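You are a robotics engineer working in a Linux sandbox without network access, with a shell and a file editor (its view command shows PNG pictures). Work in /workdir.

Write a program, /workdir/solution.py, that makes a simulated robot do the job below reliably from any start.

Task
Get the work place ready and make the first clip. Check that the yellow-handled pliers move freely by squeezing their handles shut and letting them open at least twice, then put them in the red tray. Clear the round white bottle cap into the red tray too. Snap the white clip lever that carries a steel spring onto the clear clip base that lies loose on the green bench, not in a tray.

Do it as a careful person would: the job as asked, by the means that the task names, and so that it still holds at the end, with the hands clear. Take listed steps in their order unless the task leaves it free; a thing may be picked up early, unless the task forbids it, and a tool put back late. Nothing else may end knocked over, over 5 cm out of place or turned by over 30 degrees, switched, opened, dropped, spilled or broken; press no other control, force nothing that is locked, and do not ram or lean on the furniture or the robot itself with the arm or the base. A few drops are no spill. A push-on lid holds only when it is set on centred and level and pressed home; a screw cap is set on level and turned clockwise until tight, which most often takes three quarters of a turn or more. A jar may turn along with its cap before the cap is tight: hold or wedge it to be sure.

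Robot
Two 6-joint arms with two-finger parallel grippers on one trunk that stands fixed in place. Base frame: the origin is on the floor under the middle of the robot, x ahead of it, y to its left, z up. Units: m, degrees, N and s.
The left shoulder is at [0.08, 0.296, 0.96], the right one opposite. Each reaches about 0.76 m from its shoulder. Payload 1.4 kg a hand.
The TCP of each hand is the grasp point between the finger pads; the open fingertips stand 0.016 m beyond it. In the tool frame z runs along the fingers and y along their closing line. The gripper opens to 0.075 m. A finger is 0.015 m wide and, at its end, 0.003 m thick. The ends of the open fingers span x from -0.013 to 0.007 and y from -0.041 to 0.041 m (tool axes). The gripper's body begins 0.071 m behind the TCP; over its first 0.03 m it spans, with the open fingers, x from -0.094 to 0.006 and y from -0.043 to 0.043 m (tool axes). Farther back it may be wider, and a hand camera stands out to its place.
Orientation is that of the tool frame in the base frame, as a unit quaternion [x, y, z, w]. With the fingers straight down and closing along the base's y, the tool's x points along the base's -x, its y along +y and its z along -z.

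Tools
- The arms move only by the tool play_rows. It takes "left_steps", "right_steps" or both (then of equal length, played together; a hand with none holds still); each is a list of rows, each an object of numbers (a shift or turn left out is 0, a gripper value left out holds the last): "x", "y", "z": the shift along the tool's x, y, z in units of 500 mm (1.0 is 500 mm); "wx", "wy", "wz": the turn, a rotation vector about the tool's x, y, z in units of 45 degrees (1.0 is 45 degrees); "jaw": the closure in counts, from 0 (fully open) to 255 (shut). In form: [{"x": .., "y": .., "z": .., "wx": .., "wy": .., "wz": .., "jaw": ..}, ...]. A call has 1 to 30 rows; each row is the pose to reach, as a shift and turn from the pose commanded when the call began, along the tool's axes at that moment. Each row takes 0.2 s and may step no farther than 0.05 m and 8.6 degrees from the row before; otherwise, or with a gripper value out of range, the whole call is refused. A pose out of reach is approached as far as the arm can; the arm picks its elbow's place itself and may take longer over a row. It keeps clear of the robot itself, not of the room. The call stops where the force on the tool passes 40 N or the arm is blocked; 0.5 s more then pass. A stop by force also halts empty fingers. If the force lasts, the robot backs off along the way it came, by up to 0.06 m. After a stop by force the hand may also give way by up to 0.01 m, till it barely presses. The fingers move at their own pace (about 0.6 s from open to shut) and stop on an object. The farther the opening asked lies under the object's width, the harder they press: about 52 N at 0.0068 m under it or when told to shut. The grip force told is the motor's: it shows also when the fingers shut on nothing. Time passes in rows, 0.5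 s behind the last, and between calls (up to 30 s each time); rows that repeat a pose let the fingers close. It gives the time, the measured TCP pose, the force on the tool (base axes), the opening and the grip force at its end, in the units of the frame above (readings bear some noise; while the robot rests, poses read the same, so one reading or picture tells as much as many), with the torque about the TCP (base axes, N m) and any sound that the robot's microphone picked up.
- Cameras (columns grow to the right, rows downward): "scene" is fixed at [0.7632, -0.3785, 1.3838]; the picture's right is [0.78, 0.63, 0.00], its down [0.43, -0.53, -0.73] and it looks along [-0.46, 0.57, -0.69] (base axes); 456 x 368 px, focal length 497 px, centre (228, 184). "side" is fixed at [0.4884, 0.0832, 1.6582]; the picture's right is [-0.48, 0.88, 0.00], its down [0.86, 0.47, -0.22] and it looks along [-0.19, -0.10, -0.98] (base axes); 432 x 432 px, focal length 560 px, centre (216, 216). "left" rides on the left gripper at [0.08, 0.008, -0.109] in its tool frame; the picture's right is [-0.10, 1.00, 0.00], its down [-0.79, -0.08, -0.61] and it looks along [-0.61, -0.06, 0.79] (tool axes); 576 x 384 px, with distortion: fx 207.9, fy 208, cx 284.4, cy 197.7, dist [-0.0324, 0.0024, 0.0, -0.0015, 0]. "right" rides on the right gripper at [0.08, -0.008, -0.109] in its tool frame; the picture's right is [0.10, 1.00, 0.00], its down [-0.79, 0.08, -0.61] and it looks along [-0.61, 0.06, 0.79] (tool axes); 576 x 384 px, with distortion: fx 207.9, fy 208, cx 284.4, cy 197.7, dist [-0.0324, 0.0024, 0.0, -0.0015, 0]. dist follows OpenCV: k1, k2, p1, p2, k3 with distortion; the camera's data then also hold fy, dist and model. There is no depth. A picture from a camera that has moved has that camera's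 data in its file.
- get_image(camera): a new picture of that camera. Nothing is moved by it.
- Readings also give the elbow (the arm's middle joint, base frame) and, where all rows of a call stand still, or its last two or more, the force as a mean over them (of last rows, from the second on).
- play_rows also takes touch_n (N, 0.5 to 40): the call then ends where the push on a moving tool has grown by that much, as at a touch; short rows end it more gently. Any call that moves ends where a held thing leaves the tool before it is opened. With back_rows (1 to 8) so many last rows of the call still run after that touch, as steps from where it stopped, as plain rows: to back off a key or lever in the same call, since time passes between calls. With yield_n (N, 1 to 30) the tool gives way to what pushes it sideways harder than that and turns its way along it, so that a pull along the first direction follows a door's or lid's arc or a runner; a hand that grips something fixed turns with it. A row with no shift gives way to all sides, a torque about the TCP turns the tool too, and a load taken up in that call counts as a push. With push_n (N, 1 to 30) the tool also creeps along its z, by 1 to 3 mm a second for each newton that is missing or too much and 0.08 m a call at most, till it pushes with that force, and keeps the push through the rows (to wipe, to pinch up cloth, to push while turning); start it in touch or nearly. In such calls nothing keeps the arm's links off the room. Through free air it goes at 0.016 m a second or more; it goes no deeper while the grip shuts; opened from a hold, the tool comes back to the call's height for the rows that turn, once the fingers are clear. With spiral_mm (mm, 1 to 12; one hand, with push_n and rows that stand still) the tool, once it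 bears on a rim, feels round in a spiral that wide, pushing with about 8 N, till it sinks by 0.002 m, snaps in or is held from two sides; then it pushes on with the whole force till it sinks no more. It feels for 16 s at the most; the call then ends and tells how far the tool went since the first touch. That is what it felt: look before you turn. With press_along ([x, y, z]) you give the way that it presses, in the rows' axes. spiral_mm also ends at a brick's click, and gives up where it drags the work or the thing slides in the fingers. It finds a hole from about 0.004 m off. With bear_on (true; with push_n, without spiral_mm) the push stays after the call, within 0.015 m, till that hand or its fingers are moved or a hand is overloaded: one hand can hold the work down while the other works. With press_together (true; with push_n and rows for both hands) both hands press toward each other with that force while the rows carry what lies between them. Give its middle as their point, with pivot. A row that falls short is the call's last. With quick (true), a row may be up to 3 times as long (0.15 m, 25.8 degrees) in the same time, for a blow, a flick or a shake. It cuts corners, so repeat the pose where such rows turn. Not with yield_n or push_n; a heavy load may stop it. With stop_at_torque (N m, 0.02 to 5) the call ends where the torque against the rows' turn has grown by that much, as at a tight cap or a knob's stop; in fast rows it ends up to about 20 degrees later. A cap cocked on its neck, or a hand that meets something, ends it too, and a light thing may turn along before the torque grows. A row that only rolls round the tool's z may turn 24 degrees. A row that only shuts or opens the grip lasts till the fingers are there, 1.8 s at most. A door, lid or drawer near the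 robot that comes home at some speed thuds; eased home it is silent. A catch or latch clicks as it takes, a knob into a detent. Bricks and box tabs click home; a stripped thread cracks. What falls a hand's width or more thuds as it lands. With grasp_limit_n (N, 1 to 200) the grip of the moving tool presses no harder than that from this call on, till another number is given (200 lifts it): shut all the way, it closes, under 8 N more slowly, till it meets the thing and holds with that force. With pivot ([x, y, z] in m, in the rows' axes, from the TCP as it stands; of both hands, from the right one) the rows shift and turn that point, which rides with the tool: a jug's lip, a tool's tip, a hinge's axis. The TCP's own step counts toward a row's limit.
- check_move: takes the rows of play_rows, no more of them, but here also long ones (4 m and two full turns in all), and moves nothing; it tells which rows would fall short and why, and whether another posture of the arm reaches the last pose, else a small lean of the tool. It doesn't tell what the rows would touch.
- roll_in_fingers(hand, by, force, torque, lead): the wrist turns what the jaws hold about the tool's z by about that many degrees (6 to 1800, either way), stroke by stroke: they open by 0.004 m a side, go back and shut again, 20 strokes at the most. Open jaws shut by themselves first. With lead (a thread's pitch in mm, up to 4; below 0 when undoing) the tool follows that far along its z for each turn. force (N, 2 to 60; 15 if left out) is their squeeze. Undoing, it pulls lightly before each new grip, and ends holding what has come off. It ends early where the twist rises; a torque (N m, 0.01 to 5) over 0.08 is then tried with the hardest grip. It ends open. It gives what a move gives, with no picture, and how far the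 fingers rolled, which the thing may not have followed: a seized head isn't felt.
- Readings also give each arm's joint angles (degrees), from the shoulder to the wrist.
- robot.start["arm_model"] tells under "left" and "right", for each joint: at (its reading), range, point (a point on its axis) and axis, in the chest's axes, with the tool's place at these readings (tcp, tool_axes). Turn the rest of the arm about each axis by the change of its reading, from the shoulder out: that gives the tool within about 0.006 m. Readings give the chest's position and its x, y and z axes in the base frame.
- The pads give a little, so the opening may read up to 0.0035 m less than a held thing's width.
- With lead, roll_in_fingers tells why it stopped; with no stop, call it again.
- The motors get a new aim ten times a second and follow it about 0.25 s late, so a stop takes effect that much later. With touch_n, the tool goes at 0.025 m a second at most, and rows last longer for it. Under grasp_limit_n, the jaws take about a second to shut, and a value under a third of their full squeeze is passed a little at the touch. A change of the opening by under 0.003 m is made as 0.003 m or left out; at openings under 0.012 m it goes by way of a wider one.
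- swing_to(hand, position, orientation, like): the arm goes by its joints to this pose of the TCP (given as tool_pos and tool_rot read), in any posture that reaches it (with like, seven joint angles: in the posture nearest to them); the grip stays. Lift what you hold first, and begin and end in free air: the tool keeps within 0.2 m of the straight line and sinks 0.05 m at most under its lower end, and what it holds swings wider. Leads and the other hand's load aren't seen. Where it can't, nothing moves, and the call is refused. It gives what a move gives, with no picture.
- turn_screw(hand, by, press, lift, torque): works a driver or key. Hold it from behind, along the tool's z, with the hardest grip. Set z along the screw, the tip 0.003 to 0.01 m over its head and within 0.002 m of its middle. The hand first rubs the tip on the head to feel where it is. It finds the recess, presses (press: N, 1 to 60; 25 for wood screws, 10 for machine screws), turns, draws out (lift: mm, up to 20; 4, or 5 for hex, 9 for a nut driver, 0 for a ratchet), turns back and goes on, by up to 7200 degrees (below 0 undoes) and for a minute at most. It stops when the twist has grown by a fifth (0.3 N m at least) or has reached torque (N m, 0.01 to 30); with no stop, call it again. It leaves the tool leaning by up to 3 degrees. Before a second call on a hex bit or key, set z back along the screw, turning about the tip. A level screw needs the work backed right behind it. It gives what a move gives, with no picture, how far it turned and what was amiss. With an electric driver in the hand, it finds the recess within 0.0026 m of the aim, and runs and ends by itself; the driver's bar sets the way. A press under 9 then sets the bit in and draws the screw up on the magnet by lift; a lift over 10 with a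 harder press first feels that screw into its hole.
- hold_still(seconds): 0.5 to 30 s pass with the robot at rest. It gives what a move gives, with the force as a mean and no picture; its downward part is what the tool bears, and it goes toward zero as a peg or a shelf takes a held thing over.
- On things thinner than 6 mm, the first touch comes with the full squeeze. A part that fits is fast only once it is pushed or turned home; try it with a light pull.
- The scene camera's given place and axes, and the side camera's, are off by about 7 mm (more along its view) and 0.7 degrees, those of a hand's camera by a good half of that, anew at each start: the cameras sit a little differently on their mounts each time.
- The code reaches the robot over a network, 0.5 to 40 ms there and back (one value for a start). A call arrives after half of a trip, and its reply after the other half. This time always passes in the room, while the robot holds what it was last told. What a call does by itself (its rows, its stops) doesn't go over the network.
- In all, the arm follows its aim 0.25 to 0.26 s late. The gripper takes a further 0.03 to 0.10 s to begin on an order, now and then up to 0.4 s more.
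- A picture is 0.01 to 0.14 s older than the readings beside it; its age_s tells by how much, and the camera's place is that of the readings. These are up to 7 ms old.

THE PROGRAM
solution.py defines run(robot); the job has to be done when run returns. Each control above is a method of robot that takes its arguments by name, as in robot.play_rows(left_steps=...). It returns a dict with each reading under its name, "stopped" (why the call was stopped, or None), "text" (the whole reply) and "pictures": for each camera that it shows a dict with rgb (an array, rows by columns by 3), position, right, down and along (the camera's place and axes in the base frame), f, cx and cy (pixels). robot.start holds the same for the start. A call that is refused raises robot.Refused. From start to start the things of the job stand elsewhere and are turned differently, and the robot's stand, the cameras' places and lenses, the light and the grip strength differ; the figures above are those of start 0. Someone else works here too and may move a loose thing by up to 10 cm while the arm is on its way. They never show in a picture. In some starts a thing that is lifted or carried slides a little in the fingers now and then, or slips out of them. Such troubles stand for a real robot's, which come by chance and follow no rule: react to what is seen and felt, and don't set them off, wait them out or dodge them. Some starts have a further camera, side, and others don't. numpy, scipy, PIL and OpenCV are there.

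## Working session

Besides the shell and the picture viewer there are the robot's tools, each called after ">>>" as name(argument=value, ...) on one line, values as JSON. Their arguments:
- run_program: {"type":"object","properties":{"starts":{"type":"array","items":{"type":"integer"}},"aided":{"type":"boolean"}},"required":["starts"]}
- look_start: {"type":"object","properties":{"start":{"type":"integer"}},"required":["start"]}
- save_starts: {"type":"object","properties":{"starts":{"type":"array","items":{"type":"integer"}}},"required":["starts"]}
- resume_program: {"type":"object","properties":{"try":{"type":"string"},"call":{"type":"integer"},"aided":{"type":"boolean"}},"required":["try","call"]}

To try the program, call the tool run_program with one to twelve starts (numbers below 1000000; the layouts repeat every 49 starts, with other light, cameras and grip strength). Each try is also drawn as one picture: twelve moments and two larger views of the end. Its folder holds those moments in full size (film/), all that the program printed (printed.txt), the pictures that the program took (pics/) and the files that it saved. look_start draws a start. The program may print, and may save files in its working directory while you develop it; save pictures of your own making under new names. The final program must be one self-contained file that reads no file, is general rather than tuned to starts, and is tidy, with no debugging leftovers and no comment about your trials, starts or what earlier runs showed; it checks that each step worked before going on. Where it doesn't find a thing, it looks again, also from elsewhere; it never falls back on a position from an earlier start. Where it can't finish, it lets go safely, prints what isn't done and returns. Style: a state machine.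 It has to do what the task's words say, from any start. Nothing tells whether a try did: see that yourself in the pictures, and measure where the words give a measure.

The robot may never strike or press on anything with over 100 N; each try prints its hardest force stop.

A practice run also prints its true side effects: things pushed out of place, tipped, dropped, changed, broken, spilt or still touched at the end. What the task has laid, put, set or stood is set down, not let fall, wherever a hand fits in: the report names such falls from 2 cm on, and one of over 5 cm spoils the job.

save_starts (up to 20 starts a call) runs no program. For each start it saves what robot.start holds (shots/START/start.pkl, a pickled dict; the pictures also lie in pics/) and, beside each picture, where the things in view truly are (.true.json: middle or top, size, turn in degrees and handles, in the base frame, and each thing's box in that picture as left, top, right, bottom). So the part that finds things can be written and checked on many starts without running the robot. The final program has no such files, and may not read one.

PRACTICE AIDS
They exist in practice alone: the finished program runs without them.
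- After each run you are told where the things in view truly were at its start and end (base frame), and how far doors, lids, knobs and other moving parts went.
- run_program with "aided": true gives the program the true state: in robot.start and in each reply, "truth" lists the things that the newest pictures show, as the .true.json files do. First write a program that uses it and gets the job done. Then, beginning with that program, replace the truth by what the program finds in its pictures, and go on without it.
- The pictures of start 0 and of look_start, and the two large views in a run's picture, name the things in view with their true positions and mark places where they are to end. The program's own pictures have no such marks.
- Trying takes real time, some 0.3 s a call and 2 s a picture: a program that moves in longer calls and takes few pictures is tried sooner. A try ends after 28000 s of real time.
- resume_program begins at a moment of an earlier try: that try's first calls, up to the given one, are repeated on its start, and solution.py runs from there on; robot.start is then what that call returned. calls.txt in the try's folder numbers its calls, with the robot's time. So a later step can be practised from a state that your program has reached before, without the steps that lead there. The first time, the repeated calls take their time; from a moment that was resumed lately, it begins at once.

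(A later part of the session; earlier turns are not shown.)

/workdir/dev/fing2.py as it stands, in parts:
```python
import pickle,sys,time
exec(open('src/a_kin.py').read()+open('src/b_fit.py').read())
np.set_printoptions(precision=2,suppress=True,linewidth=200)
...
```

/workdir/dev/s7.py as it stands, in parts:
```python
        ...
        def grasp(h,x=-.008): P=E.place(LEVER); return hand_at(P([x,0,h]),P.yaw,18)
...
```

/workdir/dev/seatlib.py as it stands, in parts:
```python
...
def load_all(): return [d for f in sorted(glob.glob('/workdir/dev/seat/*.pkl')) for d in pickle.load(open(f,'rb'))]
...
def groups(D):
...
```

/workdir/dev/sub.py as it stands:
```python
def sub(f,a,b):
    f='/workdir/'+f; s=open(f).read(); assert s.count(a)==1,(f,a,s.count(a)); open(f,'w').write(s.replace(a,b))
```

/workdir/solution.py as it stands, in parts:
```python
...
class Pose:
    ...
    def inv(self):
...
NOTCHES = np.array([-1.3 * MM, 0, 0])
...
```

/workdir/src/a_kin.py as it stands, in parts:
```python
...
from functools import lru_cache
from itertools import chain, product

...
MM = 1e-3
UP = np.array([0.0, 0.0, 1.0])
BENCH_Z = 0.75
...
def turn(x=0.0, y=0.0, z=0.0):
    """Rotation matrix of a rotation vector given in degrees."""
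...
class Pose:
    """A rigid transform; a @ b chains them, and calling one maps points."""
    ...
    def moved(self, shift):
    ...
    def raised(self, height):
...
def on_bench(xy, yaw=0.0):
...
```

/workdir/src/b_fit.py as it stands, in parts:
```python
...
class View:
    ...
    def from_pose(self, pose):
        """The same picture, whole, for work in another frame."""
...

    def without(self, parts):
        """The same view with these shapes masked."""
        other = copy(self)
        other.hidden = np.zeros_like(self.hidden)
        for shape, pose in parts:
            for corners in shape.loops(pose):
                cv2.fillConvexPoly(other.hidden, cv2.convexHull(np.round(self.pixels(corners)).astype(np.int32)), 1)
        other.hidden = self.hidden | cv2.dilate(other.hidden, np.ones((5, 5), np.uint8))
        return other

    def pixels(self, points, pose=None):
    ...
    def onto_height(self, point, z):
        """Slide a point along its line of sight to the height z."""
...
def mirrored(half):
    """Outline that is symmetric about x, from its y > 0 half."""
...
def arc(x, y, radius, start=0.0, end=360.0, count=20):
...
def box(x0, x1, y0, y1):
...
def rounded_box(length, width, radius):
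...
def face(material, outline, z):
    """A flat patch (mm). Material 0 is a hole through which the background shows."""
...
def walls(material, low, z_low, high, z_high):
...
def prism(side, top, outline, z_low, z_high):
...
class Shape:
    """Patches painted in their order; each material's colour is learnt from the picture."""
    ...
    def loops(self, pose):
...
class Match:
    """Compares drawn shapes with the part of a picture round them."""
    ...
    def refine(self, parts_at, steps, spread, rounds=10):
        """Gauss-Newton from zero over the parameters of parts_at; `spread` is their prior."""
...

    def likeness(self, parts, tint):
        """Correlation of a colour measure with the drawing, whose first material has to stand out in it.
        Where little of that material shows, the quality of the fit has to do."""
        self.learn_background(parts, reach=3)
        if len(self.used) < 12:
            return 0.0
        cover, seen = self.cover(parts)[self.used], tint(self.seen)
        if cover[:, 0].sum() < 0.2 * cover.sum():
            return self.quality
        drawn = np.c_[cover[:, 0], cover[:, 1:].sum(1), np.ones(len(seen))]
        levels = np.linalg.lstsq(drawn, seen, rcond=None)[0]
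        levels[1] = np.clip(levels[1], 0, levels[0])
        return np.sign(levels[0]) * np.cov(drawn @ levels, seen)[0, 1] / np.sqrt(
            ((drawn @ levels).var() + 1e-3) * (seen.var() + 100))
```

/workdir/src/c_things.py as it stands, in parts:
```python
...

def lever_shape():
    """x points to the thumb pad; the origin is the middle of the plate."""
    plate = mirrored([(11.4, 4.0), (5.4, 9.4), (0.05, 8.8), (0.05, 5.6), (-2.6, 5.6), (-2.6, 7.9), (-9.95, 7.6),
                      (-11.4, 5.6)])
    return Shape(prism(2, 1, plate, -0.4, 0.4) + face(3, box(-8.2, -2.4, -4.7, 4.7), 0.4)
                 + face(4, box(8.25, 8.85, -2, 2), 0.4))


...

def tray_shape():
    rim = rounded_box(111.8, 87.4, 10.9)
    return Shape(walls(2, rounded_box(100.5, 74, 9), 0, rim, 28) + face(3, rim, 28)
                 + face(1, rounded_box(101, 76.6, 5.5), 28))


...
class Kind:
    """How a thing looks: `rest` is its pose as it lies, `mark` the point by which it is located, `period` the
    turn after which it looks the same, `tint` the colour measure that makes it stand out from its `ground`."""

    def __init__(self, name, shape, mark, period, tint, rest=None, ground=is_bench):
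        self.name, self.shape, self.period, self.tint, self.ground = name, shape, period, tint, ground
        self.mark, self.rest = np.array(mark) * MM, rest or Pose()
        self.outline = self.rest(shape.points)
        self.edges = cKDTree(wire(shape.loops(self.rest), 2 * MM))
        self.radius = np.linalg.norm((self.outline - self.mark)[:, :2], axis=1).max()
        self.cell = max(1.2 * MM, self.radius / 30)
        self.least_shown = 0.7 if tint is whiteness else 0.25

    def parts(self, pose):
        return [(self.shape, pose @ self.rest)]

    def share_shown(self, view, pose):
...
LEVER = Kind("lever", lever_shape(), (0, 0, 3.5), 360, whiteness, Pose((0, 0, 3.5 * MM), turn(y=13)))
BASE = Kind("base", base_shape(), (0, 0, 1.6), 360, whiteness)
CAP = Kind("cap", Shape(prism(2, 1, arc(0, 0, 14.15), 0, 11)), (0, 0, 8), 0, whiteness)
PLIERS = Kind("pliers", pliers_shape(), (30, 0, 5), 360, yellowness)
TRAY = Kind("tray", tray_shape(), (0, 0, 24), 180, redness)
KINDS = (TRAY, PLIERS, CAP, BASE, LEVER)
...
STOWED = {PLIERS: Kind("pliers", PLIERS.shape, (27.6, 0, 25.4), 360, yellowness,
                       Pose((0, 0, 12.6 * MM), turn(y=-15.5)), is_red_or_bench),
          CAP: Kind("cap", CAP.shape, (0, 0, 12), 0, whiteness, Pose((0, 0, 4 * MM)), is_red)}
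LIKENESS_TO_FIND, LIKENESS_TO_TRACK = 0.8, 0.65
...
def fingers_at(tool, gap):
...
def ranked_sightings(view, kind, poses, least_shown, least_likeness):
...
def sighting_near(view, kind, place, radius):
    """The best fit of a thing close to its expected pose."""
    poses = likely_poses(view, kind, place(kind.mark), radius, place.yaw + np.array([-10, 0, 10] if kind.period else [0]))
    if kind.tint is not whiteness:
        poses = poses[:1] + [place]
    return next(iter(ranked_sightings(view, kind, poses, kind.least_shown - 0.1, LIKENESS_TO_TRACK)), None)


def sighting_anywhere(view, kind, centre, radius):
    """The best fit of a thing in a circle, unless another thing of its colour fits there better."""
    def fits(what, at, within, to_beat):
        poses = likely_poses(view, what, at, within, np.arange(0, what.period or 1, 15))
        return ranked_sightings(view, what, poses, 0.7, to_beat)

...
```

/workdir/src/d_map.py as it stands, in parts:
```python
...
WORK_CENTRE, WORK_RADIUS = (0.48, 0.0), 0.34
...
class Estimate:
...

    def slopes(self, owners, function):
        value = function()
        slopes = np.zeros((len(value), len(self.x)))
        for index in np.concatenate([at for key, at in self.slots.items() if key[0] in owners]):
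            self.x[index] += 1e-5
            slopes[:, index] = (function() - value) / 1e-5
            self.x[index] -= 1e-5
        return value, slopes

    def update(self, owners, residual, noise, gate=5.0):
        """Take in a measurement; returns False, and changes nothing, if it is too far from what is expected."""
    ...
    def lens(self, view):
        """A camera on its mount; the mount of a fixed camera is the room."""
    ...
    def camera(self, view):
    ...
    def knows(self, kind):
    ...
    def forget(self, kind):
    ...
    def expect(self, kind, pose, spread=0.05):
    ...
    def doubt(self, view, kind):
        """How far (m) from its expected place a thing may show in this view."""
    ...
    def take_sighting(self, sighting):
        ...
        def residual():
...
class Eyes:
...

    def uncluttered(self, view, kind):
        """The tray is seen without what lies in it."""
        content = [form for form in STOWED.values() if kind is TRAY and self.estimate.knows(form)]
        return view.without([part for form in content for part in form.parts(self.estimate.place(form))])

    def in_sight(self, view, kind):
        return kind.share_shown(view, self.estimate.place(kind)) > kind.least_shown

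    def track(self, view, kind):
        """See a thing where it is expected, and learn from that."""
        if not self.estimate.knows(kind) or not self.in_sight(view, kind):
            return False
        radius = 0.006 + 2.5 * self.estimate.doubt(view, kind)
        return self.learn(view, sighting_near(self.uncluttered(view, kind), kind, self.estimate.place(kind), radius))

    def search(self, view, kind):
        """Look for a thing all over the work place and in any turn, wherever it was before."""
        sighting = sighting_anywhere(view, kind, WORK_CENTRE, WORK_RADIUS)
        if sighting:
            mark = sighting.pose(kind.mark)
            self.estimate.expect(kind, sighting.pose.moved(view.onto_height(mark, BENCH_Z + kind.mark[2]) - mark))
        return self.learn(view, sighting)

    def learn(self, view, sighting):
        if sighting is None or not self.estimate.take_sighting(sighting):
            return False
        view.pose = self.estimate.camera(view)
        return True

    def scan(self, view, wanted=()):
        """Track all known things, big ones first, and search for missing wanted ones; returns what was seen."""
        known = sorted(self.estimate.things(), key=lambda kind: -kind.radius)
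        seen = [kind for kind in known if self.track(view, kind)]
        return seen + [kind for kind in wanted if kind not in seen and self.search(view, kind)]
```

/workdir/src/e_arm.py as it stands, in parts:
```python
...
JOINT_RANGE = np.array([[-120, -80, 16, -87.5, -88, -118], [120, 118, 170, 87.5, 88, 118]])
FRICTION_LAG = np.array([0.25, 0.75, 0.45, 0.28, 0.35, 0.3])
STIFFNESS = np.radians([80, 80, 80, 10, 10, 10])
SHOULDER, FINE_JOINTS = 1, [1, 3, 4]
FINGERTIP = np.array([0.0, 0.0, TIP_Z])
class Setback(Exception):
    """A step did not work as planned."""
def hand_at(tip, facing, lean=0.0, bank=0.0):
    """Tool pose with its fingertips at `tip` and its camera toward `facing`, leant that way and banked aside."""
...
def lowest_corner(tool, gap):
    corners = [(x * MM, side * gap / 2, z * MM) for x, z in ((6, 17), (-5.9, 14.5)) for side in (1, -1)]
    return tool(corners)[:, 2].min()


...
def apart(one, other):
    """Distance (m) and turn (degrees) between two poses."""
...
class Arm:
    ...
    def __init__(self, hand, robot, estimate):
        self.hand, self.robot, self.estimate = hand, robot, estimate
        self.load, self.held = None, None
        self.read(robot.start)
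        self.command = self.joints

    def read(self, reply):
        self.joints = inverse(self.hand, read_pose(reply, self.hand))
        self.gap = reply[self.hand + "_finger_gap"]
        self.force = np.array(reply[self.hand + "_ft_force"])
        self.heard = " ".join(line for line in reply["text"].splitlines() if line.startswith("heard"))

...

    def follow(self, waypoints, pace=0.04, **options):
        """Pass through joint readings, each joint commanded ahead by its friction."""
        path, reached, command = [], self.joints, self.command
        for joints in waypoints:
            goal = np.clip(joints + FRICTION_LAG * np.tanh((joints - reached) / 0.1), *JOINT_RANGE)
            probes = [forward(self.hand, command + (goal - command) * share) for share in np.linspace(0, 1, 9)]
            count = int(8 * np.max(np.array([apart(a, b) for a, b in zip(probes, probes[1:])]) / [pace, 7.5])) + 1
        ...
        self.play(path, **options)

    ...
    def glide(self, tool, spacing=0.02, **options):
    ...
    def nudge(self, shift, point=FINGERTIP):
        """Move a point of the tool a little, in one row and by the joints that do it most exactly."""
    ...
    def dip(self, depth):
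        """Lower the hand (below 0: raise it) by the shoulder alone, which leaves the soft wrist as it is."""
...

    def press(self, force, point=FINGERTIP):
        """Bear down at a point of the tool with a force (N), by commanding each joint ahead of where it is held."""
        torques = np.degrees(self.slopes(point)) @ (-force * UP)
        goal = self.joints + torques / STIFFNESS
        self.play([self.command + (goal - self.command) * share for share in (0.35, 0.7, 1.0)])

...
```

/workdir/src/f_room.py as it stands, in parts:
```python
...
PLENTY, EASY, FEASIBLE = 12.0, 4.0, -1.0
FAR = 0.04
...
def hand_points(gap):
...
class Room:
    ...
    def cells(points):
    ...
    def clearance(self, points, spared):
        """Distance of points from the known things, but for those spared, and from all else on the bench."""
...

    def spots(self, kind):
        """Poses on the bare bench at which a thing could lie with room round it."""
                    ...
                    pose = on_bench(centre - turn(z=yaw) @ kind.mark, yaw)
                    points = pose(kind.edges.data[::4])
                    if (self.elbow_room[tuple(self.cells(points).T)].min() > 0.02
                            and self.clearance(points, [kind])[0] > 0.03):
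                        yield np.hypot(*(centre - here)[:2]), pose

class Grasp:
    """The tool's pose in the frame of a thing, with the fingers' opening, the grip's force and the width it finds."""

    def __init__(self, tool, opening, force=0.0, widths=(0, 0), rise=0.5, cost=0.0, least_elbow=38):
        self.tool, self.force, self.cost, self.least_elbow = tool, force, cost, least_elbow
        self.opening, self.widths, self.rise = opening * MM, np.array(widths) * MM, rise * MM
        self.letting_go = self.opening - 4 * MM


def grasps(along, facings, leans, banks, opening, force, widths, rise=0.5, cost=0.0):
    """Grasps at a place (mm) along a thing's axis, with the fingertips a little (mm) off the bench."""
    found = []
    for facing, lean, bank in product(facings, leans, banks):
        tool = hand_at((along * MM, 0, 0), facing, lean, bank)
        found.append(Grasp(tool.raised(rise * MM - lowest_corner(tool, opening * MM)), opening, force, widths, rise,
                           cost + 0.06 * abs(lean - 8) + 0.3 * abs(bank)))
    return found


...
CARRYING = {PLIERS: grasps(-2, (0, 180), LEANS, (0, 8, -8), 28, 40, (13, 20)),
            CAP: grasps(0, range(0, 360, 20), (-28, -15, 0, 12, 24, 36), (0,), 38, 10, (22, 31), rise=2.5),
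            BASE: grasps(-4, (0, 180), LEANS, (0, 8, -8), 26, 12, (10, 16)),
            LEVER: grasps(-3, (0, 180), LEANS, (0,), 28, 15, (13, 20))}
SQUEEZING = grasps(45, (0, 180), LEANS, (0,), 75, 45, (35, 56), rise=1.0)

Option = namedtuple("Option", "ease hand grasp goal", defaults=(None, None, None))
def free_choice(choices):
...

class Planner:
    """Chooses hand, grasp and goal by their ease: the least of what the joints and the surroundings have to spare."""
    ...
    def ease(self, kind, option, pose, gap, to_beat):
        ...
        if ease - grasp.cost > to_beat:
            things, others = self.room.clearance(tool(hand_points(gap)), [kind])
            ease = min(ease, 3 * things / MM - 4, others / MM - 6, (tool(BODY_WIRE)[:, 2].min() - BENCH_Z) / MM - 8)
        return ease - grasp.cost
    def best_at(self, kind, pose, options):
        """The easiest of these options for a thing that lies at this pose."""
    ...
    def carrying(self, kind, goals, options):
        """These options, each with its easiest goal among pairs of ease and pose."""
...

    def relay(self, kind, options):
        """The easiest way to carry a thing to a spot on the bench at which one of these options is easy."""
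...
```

```bash
cd /workdir; cat > dev/t3.py <<'E'
exec(open('/workdir/dev/seatlib.py').read())
D=load_all(); n=0
for key,G in groups(D).items():
    for i,d in enumerate(G):
        if d['tag']=='down' and i and G[i-1]['tag']=='hover' and i+1<len(G) and G[i+1]['tag']=='hover':
            h,nx=G[i-1],G[i+1]; B=Pose(*h['base']); 
            N=lambda e:B.inv()(Pose(*e['tool'])(Pose(*e['held'])(NOTCHES)))*1000
            bm=lambda e:B.inv()(Pose(*e['base']).pos)[:2]*1000
            n+=1
            if key[0].endswith('8') and n%5: continue
            print(key[0][-2:],d['call'],'hover',(h['off']*1000).round(1),'tool moved',(N(d)-N(h)).round(1),'rel change',((d['off']-h['off'])*1000)[:2].round(1),'base moved',bm(d).round(1),'after',bm(nx).round(1),'dq',(d['joints']-h['joints']).round(2),'tilt',d['tb']['tilt'])
E
python3 dev/t3.py | cut -c1-220
```

```text
t0 484 hover [-4.  -2.2  7.6] tool moved [-0.5  1.6 -3.8] rel change [0.3 1.8] base moved [-0.8 -0.2] after [-1.9 -0.6] dq [-0.13  0.75 -0.29  0.26  0.12  0.03] tilt 0
t0 511 hover [-0.3 -0.4  4.7] tool moved [-0.3  0.4 -0.9] rel change [-0.6  0.7] base moved [ 0.3 -0.3] after [ 0.7 -0.5] dq [-0.09  0.19 -0.11  0.12  0.1  -0.02] tilt 0
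t0 539 hover [-1.1 -0.7  5.8] tool moved [ 0.8  1.  -2.1] rel change [0.6 0.8] base moved [0.2 0.2] after [-1.3  0.1] dq [-0.03  0.37 -0.09  0.07  0.31  0.01] tilt 1
t0 588 hover [-0.2 -1.   5.8] tool moved [-0.4  1.8 -2. ] rel change [0.4 1.6] base moved [-0.7  0.2] after [-0.4 -1.6] dq [-0.06  0.32 -0.07  0.26  0.03  0.03] tilt 1
t1 430 hover [-2.9  0.7  5.9] tool moved [ 0.3 -1.4 -2.1] rel change [-0.1 -1.1] base moved [ 0.4 -0.3] after [0.1 0.4] dq [-0.08  0.6  -0.54  0.62 -0.11  0.12] tilt 2
t1 459 hover [-0.3 -0.1  4.2] tool moved [ 0.5  0.4 -0.7] rel change [-0.2  0.1] base moved [0.8 0.3] after [-0.8  1.2] dq [-0.04  0.19 -0.19 -0.   -0.    0.04] tilt 0
t2 205 hover [-3.1 -1.2  6.8] tool moved [-0.7  2.2 -2.9] rel change [-1.3  2.3] base moved [ 0.6 -0.1] after [ 0.4 -0.1] dq [ 0.09  0.45 -0.17  0.41 -0.27 -0.15] tilt 2
t2 232 hover [-0.5 -0.3  4.6] tool moved [ 0.1  2.1 -0.5] rel change [-0.6  2. ] base moved [0.7 0.1] after [-0.7 -0.3] dq [ 0.04  0.24 -0.31  0.68  0.08  0.03] tilt 2
t2 243 hover [-0.4 -0.4  5. ] tool moved [ 0.2  0.8 -0.8] rel change [-0.3  0.7] base moved [0.5 0.1] after [ 0.4 -0.6] dq [ 0.03  0.04  0.13 -0.07  0.05  0.1 ] tilt 2
14 245 hover [-3.3 -1.3  7.2] tool moved [-0.8  0.3 -3.2] rel change [-1.3 -0.2] base moved [0.5 0.5] after [-0.1  0.1] dq [ 0.01  0.28  0.19 -0.49 -0.26 -0.1 ] tilt 4
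14 273 hover [-0.3  0.1  5.8] tool moved [ 0.4 -1.1 -1.5] rel change [-0.4 -0.9] base moved [ 0.7 -0.3] after [ 0.1 -0.3] dq [ 0.06  0.13  0.15 -0.52  0.02 -0.2 ] tilt 4
t5 188 hover [-3.1 -0.9  5.3] tool moved [ 0.1  0.9 -1.5] rel change [-0.5  0.7] base moved [0.6 0.1] after [-0.3 -0.3] dq [ 0.02  0.4  -0.12  0.1  -0.14  0.12] tilt 1
t5 211 hover [-0.6 -0.5  4.6] tool moved [ 0.   0.  -1.1] rel change [-0.5 -0.1] base moved [0.5 0.1] after [-0.2 -0.8] dq [-0.03  0.31 -0.21  0.12  0.05 -0.07] tilt 2
t5 243 hover [-1.7 -1.7  5.4] tool moved [ 0.7  1.7 -2.2] rel change [0.5 1.5] base moved [0.2 0.2] after [-0.5 -0.5] dq [-0.11  0.43 -0.06  0.18  0.14 -0.09] tilt 0
t6 305 hover [-2.7 -1.9  8.4] tool moved [ 0.2  0.6 -4.4] rel change [-0.6 -0.4] base moved [0.7 1. ] after [0.4 0.4] dq [ 0.03  0.46  0.01 -0.36  0.06 -0.04] tilt 0
t7 238 hover [-4.2  2.3  7.8] tool moved [ 1.3 -1.3 -4. ] rel change [-0.2 -1.4] base moved [1.5 0. ] after [0.5 0.7] dq [-0.16  0.51  0.17 -0.19  0.19  0.02] tilt 3
t7 263 hover [-0.7  0.8  5.6] tool moved [ 0.2 -0.4 -1.3] rel change [-0.1 -0.2] base moved [ 0.3 -0.1] after [-0.6  0.6] dq [-0.04  0.1   0.11 -0.13  0.09  0.04] tilt 4
t7 270 hover [-0.9  0.9  5.3] tool moved [-0.5  0.5 -1.3] rel change [-0.7  0.6] base moved [ 0.2 -0.2] after [-0.8  0.4] dq [ 0.04  0.25 -0.16 -0.09  0.    0.11] tilt 1
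t8 339 hover [-0.5  0.2  5.3] tool moved [-0.3  0.4 -0.5] rel change [-0.4  0.5] base moved [ 0.1 -0.1] after [-0.1  0.2] dq [ 0.07  0.05  0.05 -0.18 -0.07  0.08] tilt 0
t8 502 hover [-0.1  1.   4.9] tool moved [-1.7 -0.8 -0.5] rel change [-1.8  0.2] base moved [ 0.1 -0.9] after [-0.  -0.7] dq [ 0.02  0.35 -0.57  0.7   0.52  0.16] tilt 2
t8 675 hover [-0.5  0.   5.6] tool moved [ 0.  -0.2 -0.8] rel change [-0.3  0. ] base moved [ 0.3 -0.2] after [0.1 0. ] dq [ 0.    0.03  0.15 -0.17  0.01  0.05] tilt 2
t8 839 hover [-1.3  1.1  6. ] tool moved [ 0.  -0.2 -0.8] rel change [-0.3 -0.3] base moved [0.3 0.1] after [0.3 0.1] dq [ 0.01  0.21 -0.21  0.15 -0.02 -0.15] tilt 3
t8 1040 hover [-1.1  0.3  5. ] tool moved [ 0.   0.6 -0.9] rel change [-0.6  0.3] base moved [0.6 0.2] after [-0.5  0.8] dq [ 0.    0.13 -0.02 -0.2  -0.08 -0.  ] tilt 1
t8 1211 hover [-1.1  0.2  4.8] tool moved [-0.4  0.2 -0.4] rel change [-0.2  0.4] base moved [-0.1 -0.2] after [-0.6  0.5] dq [ 0.03  0.11 -0.12  0.   -0.   -0.03] tilt 1
t8 1357 hover [-0.5  0.5  5.2] tool moved [-0.3 -0.  -0.1] rel change [-0. -0.] base moved [-0.2 -0. ] after [-0.2 -0. ] dq [ 0.03  0.03 -0.04  0.   -0.   -0.03] tilt 0
t8 1556 hover [-0.7  0.7  5.4] tool moved [0. 0. 0.] rel change [-0. -0.] base moved [0. 0.] after [0. 0.] dq [0. 0. 0. 0. 0. 0.] tilt 0
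t8 1721 hover [-1.5  0.8  5.1] tool moved [ 1.7 -0.6 -0.5] rel change [ 0.5 -0. ] base moved [ 1.2 -0.6] after [-0.  -0.2] dq [-0.11 -0.06  0.27 -0.16 -0.25  0.01] tilt 1
t8 1873 hover [-0.4  0.6  5. ] tool moved [ 0.2  0.2 -0.1] rel change [-0.  0.] base moved [0.2 0.2] after [0.3 0.2] dq [-0.03  0.04 -0.05  0.02  0.    0.03] tilt 0
t8 2085 hover [-4.   1.3  6.2] tool moved [ 0.4 -0.3 -2.2] rel change [-0.2  0.4] base moved [ 0.6 -0.7] after [ 0.4 -0.5] dq [-0.02  0.13  0.15 -0.28  0.    0.02] tilt 0
t8 2232 hover [-1.3  1.5  6.2] tool moved [ 1.1 -0.6 -1.6] rel change [ 0.3 -0.6] base moved [ 0.8 -0. ] after [-0.1  0.1] dq [-0.08  0.09  0.24 -0.16  0.01 -0.03] tilt 1
t8 2388 hover [-0.2  0.4  5.4] tool moved [ 0.2  0.1 -0.2] rel change [-0.  0.] base moved [0.2 0. ] after [0.2 0. ] dq [-0.06  0.11 -0.17  0.14  0.08 -0.08] tilt 0
t8 2600 hover [-0.1  0.6  5.7] tool moved [ 0.2 -0.  -0.4] rel change [-0.1 -0. ] base moved [0.3 0. ] after [0.3 0. ] dq [-0.02  0.01  0.08 -0.09  0.    0.02] tilt 1
t8 2779 hover [-0.3  0.5  5.3] tool moved [-0.2  0.9 -1.4] rel change [-0.7  0.9] base moved [ 0.5 -0. ] after [-0.6  0.9] dq [ 0.04  0.18  0.02 -0.39 -0.15 -0.15] tilt 1
t8 2926 hover [-0.6  0.   5.1] tool moved [-0.1 -0.1 -1. ] rel change [-0.4  0.5] base moved [ 0.3 -0.6] after [ 0.  -0.3] dq [ 0.02  0.27 -0.26  0.15 -0.01 -0.12] tilt 2
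```

```bash
cd /workdir; cp -r src old/src4; cat > dev/t2.py <<'E'
exec(open('/workdir/dev/sub.py').read())
# ---- masks
sub('src/b_fit.py','''    def without(self, parts):
        """The same view with these shapes masked."""
        other = copy(self)
        other.hidden = np.zeros_like(self.hidden)
        for shape, pose in parts:
            for corners in shape.loops(pose):
                cv2.fillConvexPoly(other.hidden, cv2.convexHull(np.round(self.pixels(corners)).astype(np.int32)), 1)
''','''    def without(self, parts, nearer_than=np.inf):
        """The same view with these shapes masked."""
        other = copy(self)
        other.hidden = np.zeros_like(self.hidden)
        for corners in chain.from_iterable(shape.loops(pose) for shape, pose in parts):
            if np.linalg.norm(corners.mean(0) - self.pose.pos) < nearer_than:
                cv2.fillConvexPoly(other.hidden, cv2.convexHull(np.round(self.pixels(corners)).astype(np.int32)), 1)
''')
sub('src/c_things.py','''def lever_shape():
    """x points to the thumb pad; the origin is the middle of the plate."""
    plate = mirrored([(11.4, 4.0), (5.4, 9.4), (0.05, 8.8), (0.05, 5.6), (-2.6, 5.6), (-2.6, 7.9), (-9.95, 7.6),
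                      (-11.4, 5.6)])
    return Shape(prism(2, 1, plate, -0.4, 0.4) + face(3, box(-8.2, -2.4, -4.7, 4.7), 0.4)
                 + face(4, box(8.25, 8.85, -2, 2), 0.4))
''','''def lever_shape(shaded=False):
    """x points to the thumb pad; the origin is the middle of the plate. In the fingers its rear lies in their shade."""
    front = [(11.4, 4.0), (5.4, 9.4), (0.05, 8.8), (0.05, 5.6)]
    rear = [(-2.6, 5.6), (-2.6, 7.9), (-9.95, 7.6), (-11.4, 5.6)]
    return Shape(prism(2, 1, mirrored(front + rear), -0.4, 0.4) + face(5, mirrored(rear), 0.4) * shaded
                 + face(3, box(-8.2, -2.4, -4.7, 4.7), 0.4) + face(4, box(8.25, 8.85, -2, 2), 0.4))
''')
sub('src/c_things.py','''def tray_shape():
    rim = rounded_box(111.8, 87.4, 10.9)
    return Shape(walls(2, rounded_box(100.5, 74, 9), 0, rim, 28) + face(3, rim, 28)
                 + face(1, rounded_box(101, 76.6, 5.5), 28))
''','''def tray_shape(walls_only=False):
    rim = rounded_box(111.8, 87.4, 10.9)
    top = [] if walls_only else face(3, rim, 28) + face(1, rounded_box(101, 76.6, 5.5), 28)
    return Shape(walls(2, rounded_box(100.5, 74, 9), 0, rim, 28) + top)
''')
sub('src/c_things.py','''    turn after which it looks the same, `tint` the colour measure that makes it stand out from its `ground`."""

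    def __init__(self, name, shape, mark, period, tint, rest=None, ground=is_bench):
        self.name, self.shape, self.period, self.tint, self.ground = name, shape, period, tint, ground
        self.mark, self.rest = np.array(mark) * MM, rest or Pose()
''','''    turn after which it looks the same, `tint` the colour measure that makes it stand out from its `ground`, and
    `screen` the part of it that can hide other things."""

    def __init__(self, name, shape, mark, period, tint, rest=None, ground=is_bench, screen=None):
        self.name, self.shape, self.period, self.tint, self.ground = name, shape, period, tint, ground
        self.mark, self.rest, self.screen = np.array(mark) * MM, rest or Pose(), screen or shape
''')
sub('src/c_things.py','''0.7 if tint is whiteness else 0.25''','''0.25 if tint is not whiteness else 0.7 if period else 0.55''')
sub('src/c_things.py','''180, redness)''','''180, redness, screen=tray_shape(walls_only=True))''')
sub('src/c_things.py','''    if kind.tint is not whiteness:
        poses = poses[:1] + [place]
    return next(iter(ranked_sightings(view, kind, poses, kind.least_shown - 0.1, LIKENESS_TO_TRACK)), None)''',
'''    poses = poses[:2 if kind.tint is whiteness else 1] + [place]
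    return next(iter(ranked_sightings(view, kind, poses, kind.least_shown - 0.1, LIKENESS_TO_TRACK)), None)''')
sub('src/c_things.py','''ranked_sightings(view, what, poses, 0.7, to_beat)''','''ranked_sightings(view, what, poses, max(what.least_shown, 0.55), to_beat)''')
s=open('/workdir/src/d_map.py').read()
a=s.index('    def uncluttered(')
s=s[:a]+'''    def uncluttered(self, view, kind):
        """The view without the other things that stand before this one, or lie in it."""
        others = [(other.screen, self.estimate.place(other) @ other.rest)
                  for other in self.estimate.things() if other is not kind]
        distance = np.linalg.norm(self.estimate.place(kind)(kind.mark) - view.pose.pos)
        return view.without(others, np.inf if kind is TRAY else distance)

    def in_sight(self, view, kind):
        return kind.share_shown(self.uncluttered(view, kind), self.estimate.place(kind)) > kind.least_shown

    def track(self, view, kind):
        """See a thing where it is expected, and learn from that."""
        if not self.estimate.knows(kind) or not self.in_sight(view, kind):
            return False
        radius = 0.006 + 2.5 * self.estimate.doubt(view, kind)
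        return self.learn(view, sighting_near(self.uncluttered(view, kind), kind, self.estimate.place(kind), radius))

    def search(self, view, kind, seen):
        """Look for a thing all over the work place and in any turn, but not where other things have been seen."""
        taken = [(other.screen, self.estimate.place(other) @ other.rest) for other in seen
                 if other is not TRAY or kind in KINDS]
        sighting = sighting_anywhere(view.without(taken), kind, WORK_CENTRE, WORK_RADIUS)
        if sighting:
            mark = sighting.pose(kind.mark)
            self.estimate.expect(kind, sighting.pose.moved(view.onto_height(mark, BENCH_Z + kind.mark[2]) - mark))
        return self.learn(view, sighting)

    def learn(self, view, sighting):
        if sighting is None or not self.estimate.take_sighting(sighting):
            return False
        view.pose = self.estimate.camera(view)
        return True

    def scan(self, view, wanted=()):
        """Track all known things, big ones first, and search for missing wanted ones; returns what was seen."""
        known = sorted(self.estimate.things(), key=lambda kind: -kind.radius)
        seen = [kind for kind in known if self.track(view, kind)]
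        for kind in wanted:
            if kind.name not in [other.name for other in seen] and self.search(view, kind, seen):
                seen.append(kind)
        return seen
'''
open('/workdir/src/d_map.py','w').write(s)
sub('src/d_map.py','''    def slopes(self, owners, function):''','''    def unsettle(self):
        """After a setback, trust what has been learnt a little less."""
        for (_, what), at in self.slots.items():
            self.cov[at, at] += np.square({"root": 2 * MM, "zero": 0.2, "place": [2 * MM, 2 * MM, 2]}.get(what, 0))

    def slopes(self, owners, function):''')
# ---- arm
sub('src/e_arm.py','''    corners = [(x * MM, side * gap / 2, z * MM) for x, z in ((6, 17), (-5.9, 14.5)) for side in (1, -1)]''',
'''    corners = [(x * MM, side * (gap / 2 + 3 * MM), z * MM) for x, z in ((6, 17), (-5.9, 14.5)) for side in (1, -1)]''')
sub('src/e_arm.py','''        self.load, self.held = None, None
''','''        self.load, self.held, self.heard = None, None, ""
''')
sub('src/e_arm.py','''        self.heard = " ".join''','''        self.heard += " ".join''')
sub('src/e_arm.py','''    def follow(self, waypoints, pace=0.04, **options):
        """Pass through joint readings, each joint commanded ahead by its friction."""
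        path, reached, command = [], self.joints, self.command
        for joints in waypoints:
            goal = np.clip(joints + FRICTION_LAG * np.tanh((joints - reached) / 0.1), *JOINT_RANGE)
''','''    def follow(self, waypoints, pace=0.04, force=0.0, **options):
        """Pass through joint readings, each joint commanded ahead by its friction, bearing down with a force."""
        path, reached, command, lead = [], self.joints, self.command, self.lead_for(force, FINGERTIP)
        for joints in waypoints:
            goal = np.clip(joints + lead + FRICTION_LAG * np.tanh((joints - reached) / 0.1), *JOINT_RANGE)
''')
sub('src/e_arm.py','''    def press(self, force, point=FINGERTIP):
        """Bear down at a point of the tool with a force (N), by commanding each joint ahead of where it is held."""
        torques = np.degrees(self.slopes(point)) @ (-force * UP)
        goal = self.joints + torques / STIFFNESS
''','''    def lead_for(self, force, point):
        """How far each joint has to be commanded ahead for a point of the tool to bear down with a force (N)."""
        return np.degrees(self.slopes(point)) @ (-force * UP) / STIFFNESS

    def press(self, force, point=FINGERTIP):
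        goal = self.joints + self.lead_for(force, point)
''')
# ---- planner
sub('src/f_room.py','''    """The tool's pose in the frame of a thing, with the fingers' opening, the grip's force and the width it finds."""

    def __init__(self, tool, opening, force=0.0, widths=(0, 0), rise=0.5, cost=0.0, least_elbow=38):
        self.tool, self.force, self.cost, self.least_elbow = tool, force, cost, least_elbow
        self.opening, self.widths, self.rise = opening * MM, np.array(widths) * MM, rise * MM
        self.letting_go = self.opening - 4 * MM


def grasps(along, facings, leans, banks, opening, force, widths, rise=0.5, cost=0.0):
    """Grasps at a place (mm) along a thing's axis, with the fingertips a little (mm) off the bench."""
    found = []
    for facing, lean, bank in product(facings, leans, banks):
        tool = hand_at((along * MM, 0, 0), facing, lean, bank)
        found.append(Grasp(tool.raised(rise * MM - lowest_corner(tool, opening * MM)), opening, force, widths, rise,
                           cost + 0.06 * abs(lean - 8) + 0.3 * abs(bank)))
    return found
''','''    """The tool's pose in the frame of a thing, with the fingers' opening, the grip's force and the widths that it may
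    find, the fingertips' rise over what they would touch, and the offset from which they come (all lengths in mm)."""

    def __init__(self, tool, opening, force=0, widths=(0, 0), rise=0.5, approach=(0, 0, 15), cost=0, least_elbow=38):
        self.tool, self.force, self.cost, self.least_elbow = tool, force, cost, least_elbow
        self.opening, self.widths, self.rise = opening * MM, np.array(widths) * MM, rise * MM
        self.approach, self.letting_go = np.array(approach) * MM, (opening - 4) * MM


def grasps(along, facings, leans, banks, opening, force, widths=(0, 0), rise=0.5, top=0.0):
    """Grasps at a place along a thing's axis, with the fingertips just over the bench or, if shut, over its top."""
    found = []
    for facing, lean, bank in product(facings, leans, banks):
        tool = hand_at((along * MM, 0, 0), facing, lean, bank)
        found.append(Grasp(tool.raised((top + rise) * MM - lowest_corner(tool, opening * MM)), opening, force, widths,
                           rise, cost=0.06 * abs(lean - 8) + (0.3 if opening else 0.04) * abs(bank)))
    return found
''')
sub('src/f_room.py','(-28, -15, 0, 12, 24, 36)','(-15, 0, 12, 24, 36)')
sub('src/f_room.py','''SQUEEZING =''','''SLIDING = {kind: grasps(along, range(0, 360, 30), (0, 20), (-45, -25, 0, 25, 45), 0, 3, rise=1.0, top=top)
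           for kind, along, top in ((CAP, 0, 11), (BASE, 6, 1.6), (LEVER, 4, 3), (PLIERS, 0, 8))}
SQUEEZING =''')
s=open('/workdir/src/f_room.py').read()
a=s.index('    def relay(')
s=s[:a]+'''    def easiest_here(self, kind, choices):
        place = self.estimate.place(kind)
        return easiest([self.best_at(kind, place, [option]) for option in free_choice(choices)])

    def relay(self, kind, options):
        """The easiest way to carry a thing to a spot on the bench at which one of these options is easy."""
        picks, options = self.easiest_here(kind, CARRYING[kind]), easiest(options)
        spots = self.room.spots(kind) if picks else []
        goals = [(self.best_at(kind, spot, options).ease - 12 * way, spot) for way, spot in spots]
        return (easiest(self.carrying(kind, goals, picks)) + [Option(FEASIBLE)])[0]

    def slide(self, kind):
        """The easiest way to draw a thing straight along the bench to where it can be gripped."""
        place, best = self.estimate.place(kind), Option(FEASIBLE)
        touches, picks = self.easiest_here(kind, SLIDING[kind]), free_choice(CARRYING[kind])
        gap = min(self.room.room_round(kind, place), 0.008) - 1 * MM
        for way in range(0, 360, 20):
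            poses = (place.moved(length * turn(z=way)[:, 0]) for length in np.arange(0.01, 0.11, 0.01))
            path = list(takewhile(lambda pose: self.room.room_round(kind, pose) > gap, poses))
            if len(path) > 3 and touches:
                there = self.best_at(kind, path[-1], picks).ease
                for touch in touches:
                    ease = min([there, touch.ease] + [self.ease(kind, touch, pose, 0, best.ease) for pose in path[::-2]])
                    if ease > best.ease:
                        best = touch._replace(ease=ease, goal=path[-1])
        return best

    def pliers_goals(self):
        """Poses in the tray that leave a pocket beside the nose, best with the handles away from the other things."""
        goals, stowed = [], STOWED[PLIERS]
        for end, side, (aside, yaw, ease) in product((0, 180), (1, -1), ((12, 11, PLENTY), (9, 7, 6.0))):
            place = self.estimate.place(TRAY) @ Pose(rot=turn(z=end)) @ Pose((0, -side * aside * MM, 0), turn(z=side * yaw))
            things, _ = self.room.clearance(place(PLIERS.edges.data), [PLIERS, TRAY])
            goals.append((ease - 0.15 * (FAR - things) / MM, place @ stowed.rest))
        return goals

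    def cap_goals(self):
        """Poses on the tray's floor that are open from above."""
        tray, goals = self.estimate.place(TRAY), []
        column = np.vstack([face(1, arc(0, 0, 14.15), z)[0][1] for z in range(5, 45, 4)])
        for x in np.linspace(-24, 24, 9) * MM:
            room, y = max((self.room.clearance(tray(column + (x, y, 0)), [CAP])[0], y) for y in np.arange(-18, 19) * MM)
            place = tray((x, y, 0))
            goals += [(3 * room / MM - 4, on_bench(place, yaw) @ STOWED[CAP].rest) for yaw in range(0, 360, 20)]
        return goals
'''
open('/workdir/src/f_room.py','w').write(s)
sub('src/f_room.py','''class Planner:''','''def easiest(options):
    return sorted((option for option in options if option.hand), key=lambda option: -option.ease)[:10]


class Planner:''')
sub('src/f_room.py','''            things, others = self.room.clearance(tool(hand_points(gap)), [kind])
''','''            points = tool(hand_points(gap))
            things, others = self.room.clearance(np.vstack([points, points + pose.rot @ grasp.approach]), [kind])
''')
sub('src/f_room.py','''    def spots(self, kind):''','''    def room_round(self, kind, pose):
        """How far a thing at this pose would lie from all else, and from the bench's edge."""
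        points = pose(kind.edges.data[::4])
        return min(self.elbow_room[tuple(self.cells(points).T)].min(), self.clearance(points, [kind])[0])

    def spots(self, kind):''')
sub('src/f_room.py','''                    points = pose(kind.edges.data[::4])
                    if (self.elbow_room[tuple(self.cells(points).T)].min() > 0.02
                            and self.clearance(points, [kind])[0] > 0.03):
''','''                    if self.room_round(kind, pose) > 0.028:
''')
sub('src/a_kin.py','import chain, product','import chain, product, takewhile')
E
python3 dev/t2.py
cat > src/g_clip.py <<'E'

# ---------------------------------------------------------------- setting the lever on the base

SEATED = Pose((-2.8 * MM, 0, 4.0 * MM))
NOTCHES = np.array([-1.3 * MM, 0, 0])
ON_POSTS, HOVER = 3.9 * MM, 1.4 * MM
BEHIND = np.array([-24, 0, 11])
HELD_LEVER = lever_shape(shaded=True)

LEVER_GRASP, = grasps(-7.0, [0], [18], [0], 28, 35, (13, 19), rise=1.3)
SEAT_GRASP = Grasp(SEATED @ LEVER.rest.inv() @ LEVER_GRASP.tool, 28, approach=BEHIND, least_elbow=56)


class Odds:
    """Where the lever has to land, as sight measures it, for the posts to enter; each miss lowers the odds there."""

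    LIKELIEST = np.array([-0.4, 0.0]) * MM

    def __init__(self):
        self.grid = self.LIKELIEST + 0.1 * MM * np.moveaxis(np.mgrid[-30:31, -20:21], 0, -1)
        self.odds = self.bell(self.LIKELIEST, (0.6, 0.35)) + 0.02 * self.bell(self.LIKELIEST, (1.3, 0.8))

    def bell(self, middle, spread):
        return np.exp(-0.5 * np.square((self.grid - middle) / MM / spread).sum(-1))

    def aim(self):
        return self.grid.reshape(-1, 2)[np.argmax(ndimage.gaussian_filter(self.odds, 4))]

    def missed_at(self, landing):
        self.odds *= 1 - 0.55 * self.bell(landing, (0.4, 0.28))


class Seating:
    """Brings the held lever's two notches down over the base's two posts and presses it home.

    The notches leave half a millimetre of play and the loose base gives way to any push from the side, so the lever is
    lined up by sight just over the posts and dipped; where it lands on them, it is lifted and lined up anew."""

    def __init__(self, arm, eyes):
        self.arm, self.eyes, self.estimate, self.odds = arm, eyes, eyes.estimate, Odds()

    @property
    def notches(self):
        return self.arm.held(NOTCHES)

    def offset(self):
        """Where the lever's notches are from their seat, in the base's axes."""
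        return (self.estimate.place(BASE) @ SEATED).inv()(self.arm.tool(self.notches)) - NOTCHES

    def tool_for(self, offset):
        return self.estimate.place(BASE) @ Pose(np.array(offset) * MM) @ SEATED @ self.arm.held.inv()

    def see_lever(self, view):
        """Measure where the lever sits between the fingers, whose pads set its turn."""
        own, fingers, guess = view.from_pose(self.estimate.lens(view)), fingers_at(Pose(), view.gap), self.arm.held
        match = Match(own, fingers + [(HELD_LEVER, guess)], margin=8, window=own.pixels(guess(HELD_LEVER.points)))
        shift = match.locate(lambda x, y: fingers + [(HELD_LEVER, guess.moved((x, y, 0)))])
        if match.quality < 0.6:
            raise Setback("the lever does not sit in the fingers as it should")
        self.arm.held = guess.moved(shift)

    def base_end_from(self, place):
        """How far the base's round end, which shows beyond the lever, is from a place; None if it does not show."""
        match = Match(self.eyes.view(self.arm.hand), BASE.parts(place), margin=10)
        shift = match.locate(lambda x, y: BASE.parts(place.moved((x, y, 0))))
        return shift if match.quality > 0.6 else None

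    def see_base_end(self):
        place = self.estimate.place(BASE)
        shift = self.base_end_from(place)
        if shift is None:
            self.estimate.forget(BASE)
            raise Setback("the base is not where it was")
        self.estimate.expect(BASE, place.moved(shift), 0.003)

    def stand_behind(self):
        """From behind the base both parts show whole, which gives the turn between them."""
        arm = self.arm
        arm.glide(arm.tool.raised(max(0.0, BEHIND[2] * MM - self.offset()[2])), spacing=0.004)
        for _ in range(3):
            arm.glide(self.tool_for(BEHIND))
            view = self.eyes.view(arm.hand)
            self.see_lever(view)
            self.estimate.expect(BASE, self.estimate.place(BASE), 0.008)
            if not self.eyes.track(view, BASE):
                self.estimate.forget(BASE)
                raise Setback("the base is not where it was")
            distance, angle = apart(arm.tool, self.tool_for(BEHIND))
            if distance < 0.006 and angle < 2:
                break
        arm.glide(self.tool_for((0, 0, 9)), spacing=0.005)

    def line_up(self, aim, height, within):
        """Hover so that a dip would bring the notches to the aim at the height of the posts' tops."""
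        slope = self.arm.slopes(self.notches)[SHOULDER] @ self.estimate.place(BASE).rot
        for patience in np.linspace(1, 2, 12):
            self.see_base_end()
            offset = self.offset()
            miss = aim - (offset + slope / slope[2] * (ON_POSTS - offset[2]))[:2]
            rise = ON_POSTS + height - offset[2]
            if np.hypot(*miss) < within * patience and abs(rise) < 0.7 * height:
                return
            shift = np.r_[miss, 0] + slope / slope[2] * rise * (abs(rise) > 0.4 * height)
            self.arm.nudge(0.7 * self.estimate.place(BASE).rot @ shift, self.notches)

    def rests_on_posts(self):
        self.estimate.update([self.arm.hand], lambda: self.offset()[2:] - ON_POSTS, [0.2 * MM], gate=np.inf)

    def feel_posts(self):
        """Rest the lever's plate on the posts, to learn their height exactly."""
        self.line_up(np.array([-3.5 * MM, 0]), 0.003, 0.001)
        for _ in range(8):
            before = self.offset()[2]
            self.arm.dip(0.004)
            if before - self.offset()[2] < 0.0006 and before < ON_POSTS + 0.004:
                self.estimate.loosen_height(self.arm.hand)
                self.rests_on_posts()
                return self.lift()
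        raise Setback("the base's posts were not felt")

    def lift(self):
        for _ in range(5):
            rise = ON_POSTS + HOVER - self.offset()[2]
            if rise < 0.3 * HOVER:
                return
            self.arm.dip(-rise)

    def dips_in(self):
        """One try to get the posts into the notches."""
        self.line_up(self.odds.aim(), HOVER, 0.33 * MM)
        for _ in range(2):
            self.arm.dip(0.004)
        if self.offset()[2] < ON_POSTS - 1.3 * MM:
            return True
        self.rests_on_posts()
        self.see_base_end()
        self.odds.missed_at(self.offset()[:2])
        self.lift()
        return False

    def press_home(self):
        self.arm.heard = ""
        for force in (5, 9, 13, 16, 19, 22, 26):
            if "snap" not in self.arm.heard:
                self.arm.press(force, self.notches)
        self.arm.press(1, self.notches)

    def base_comes_along(self):
        """A light pull shows whether the parts have joined."""
        self.arm.glide(self.arm.tool.raised(0.009), spacing=0.003)
        shift = self.base_end_from(self.arm.tool @ self.arm.held @ SEATED.inv())
        return shift is not None and np.linalg.norm(shift) < 3 * MM

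    def run(self):
        """Returns with the joined clip in the fingers, a little above the bench."""
        self.stand_behind()
        self.feel_posts()
        for _ in range(10):
            if any(self.dips_in() for _ in range(3)):
                self.press_home()
                if self.base_comes_along():
                    return
                break
            self.stand_behind()
        raise Setback("the lever did not snap onto the base")
E
cat > dev/t2.py <<'E'
exec(open('/workdir/dev/sub.py').read())
sub('src/b_fit.py','''    def likeness(self, parts, tint):''','''    def locate(self, parts_at):
        """The shift along x and y at which the parts fit best."""
        def parts(x):
            self.blur = 0.3 + 0.25 * np.exp(x[2])
            return parts_at(x[0] * MM, x[1] * MM)

        return self.refine(parts, [0.2, 0.2, 0.3], [5, 5, 1], rounds=14) * [MM, MM, 0]

    def likeness(self, parts, tint):''')
sub('src/d_map.py','''    def slopes(self, owners, function):''','''    def take_height(self, hand, residual, noise):
        """A touch tells the hand's height better than sight has."""
        at = self.slots[hand, "root"][2]
        self.cov[at, at] += (noise + abs(residual()[0])) ** 2
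        self.update([hand], residual, [noise], gate=np.inf)

    def slopes(self, owners, function):''')
sub('src/g_clip.py','''        self.estimate.update([self.arm.hand], lambda: self.offset()[2:] - ON_POSTS, [0.2 * MM], gate=np.inf)''','''        self.estimate.take_height(self.arm.hand, lambda: self.offset()[2:] - ON_POSTS, 0.3 * MM)''')
sub('src/g_clip.py','''                self.estimate.loosen_height(self.arm.hand)
''','')
E
python3 dev/t2.py
```

```text
(no output)
```

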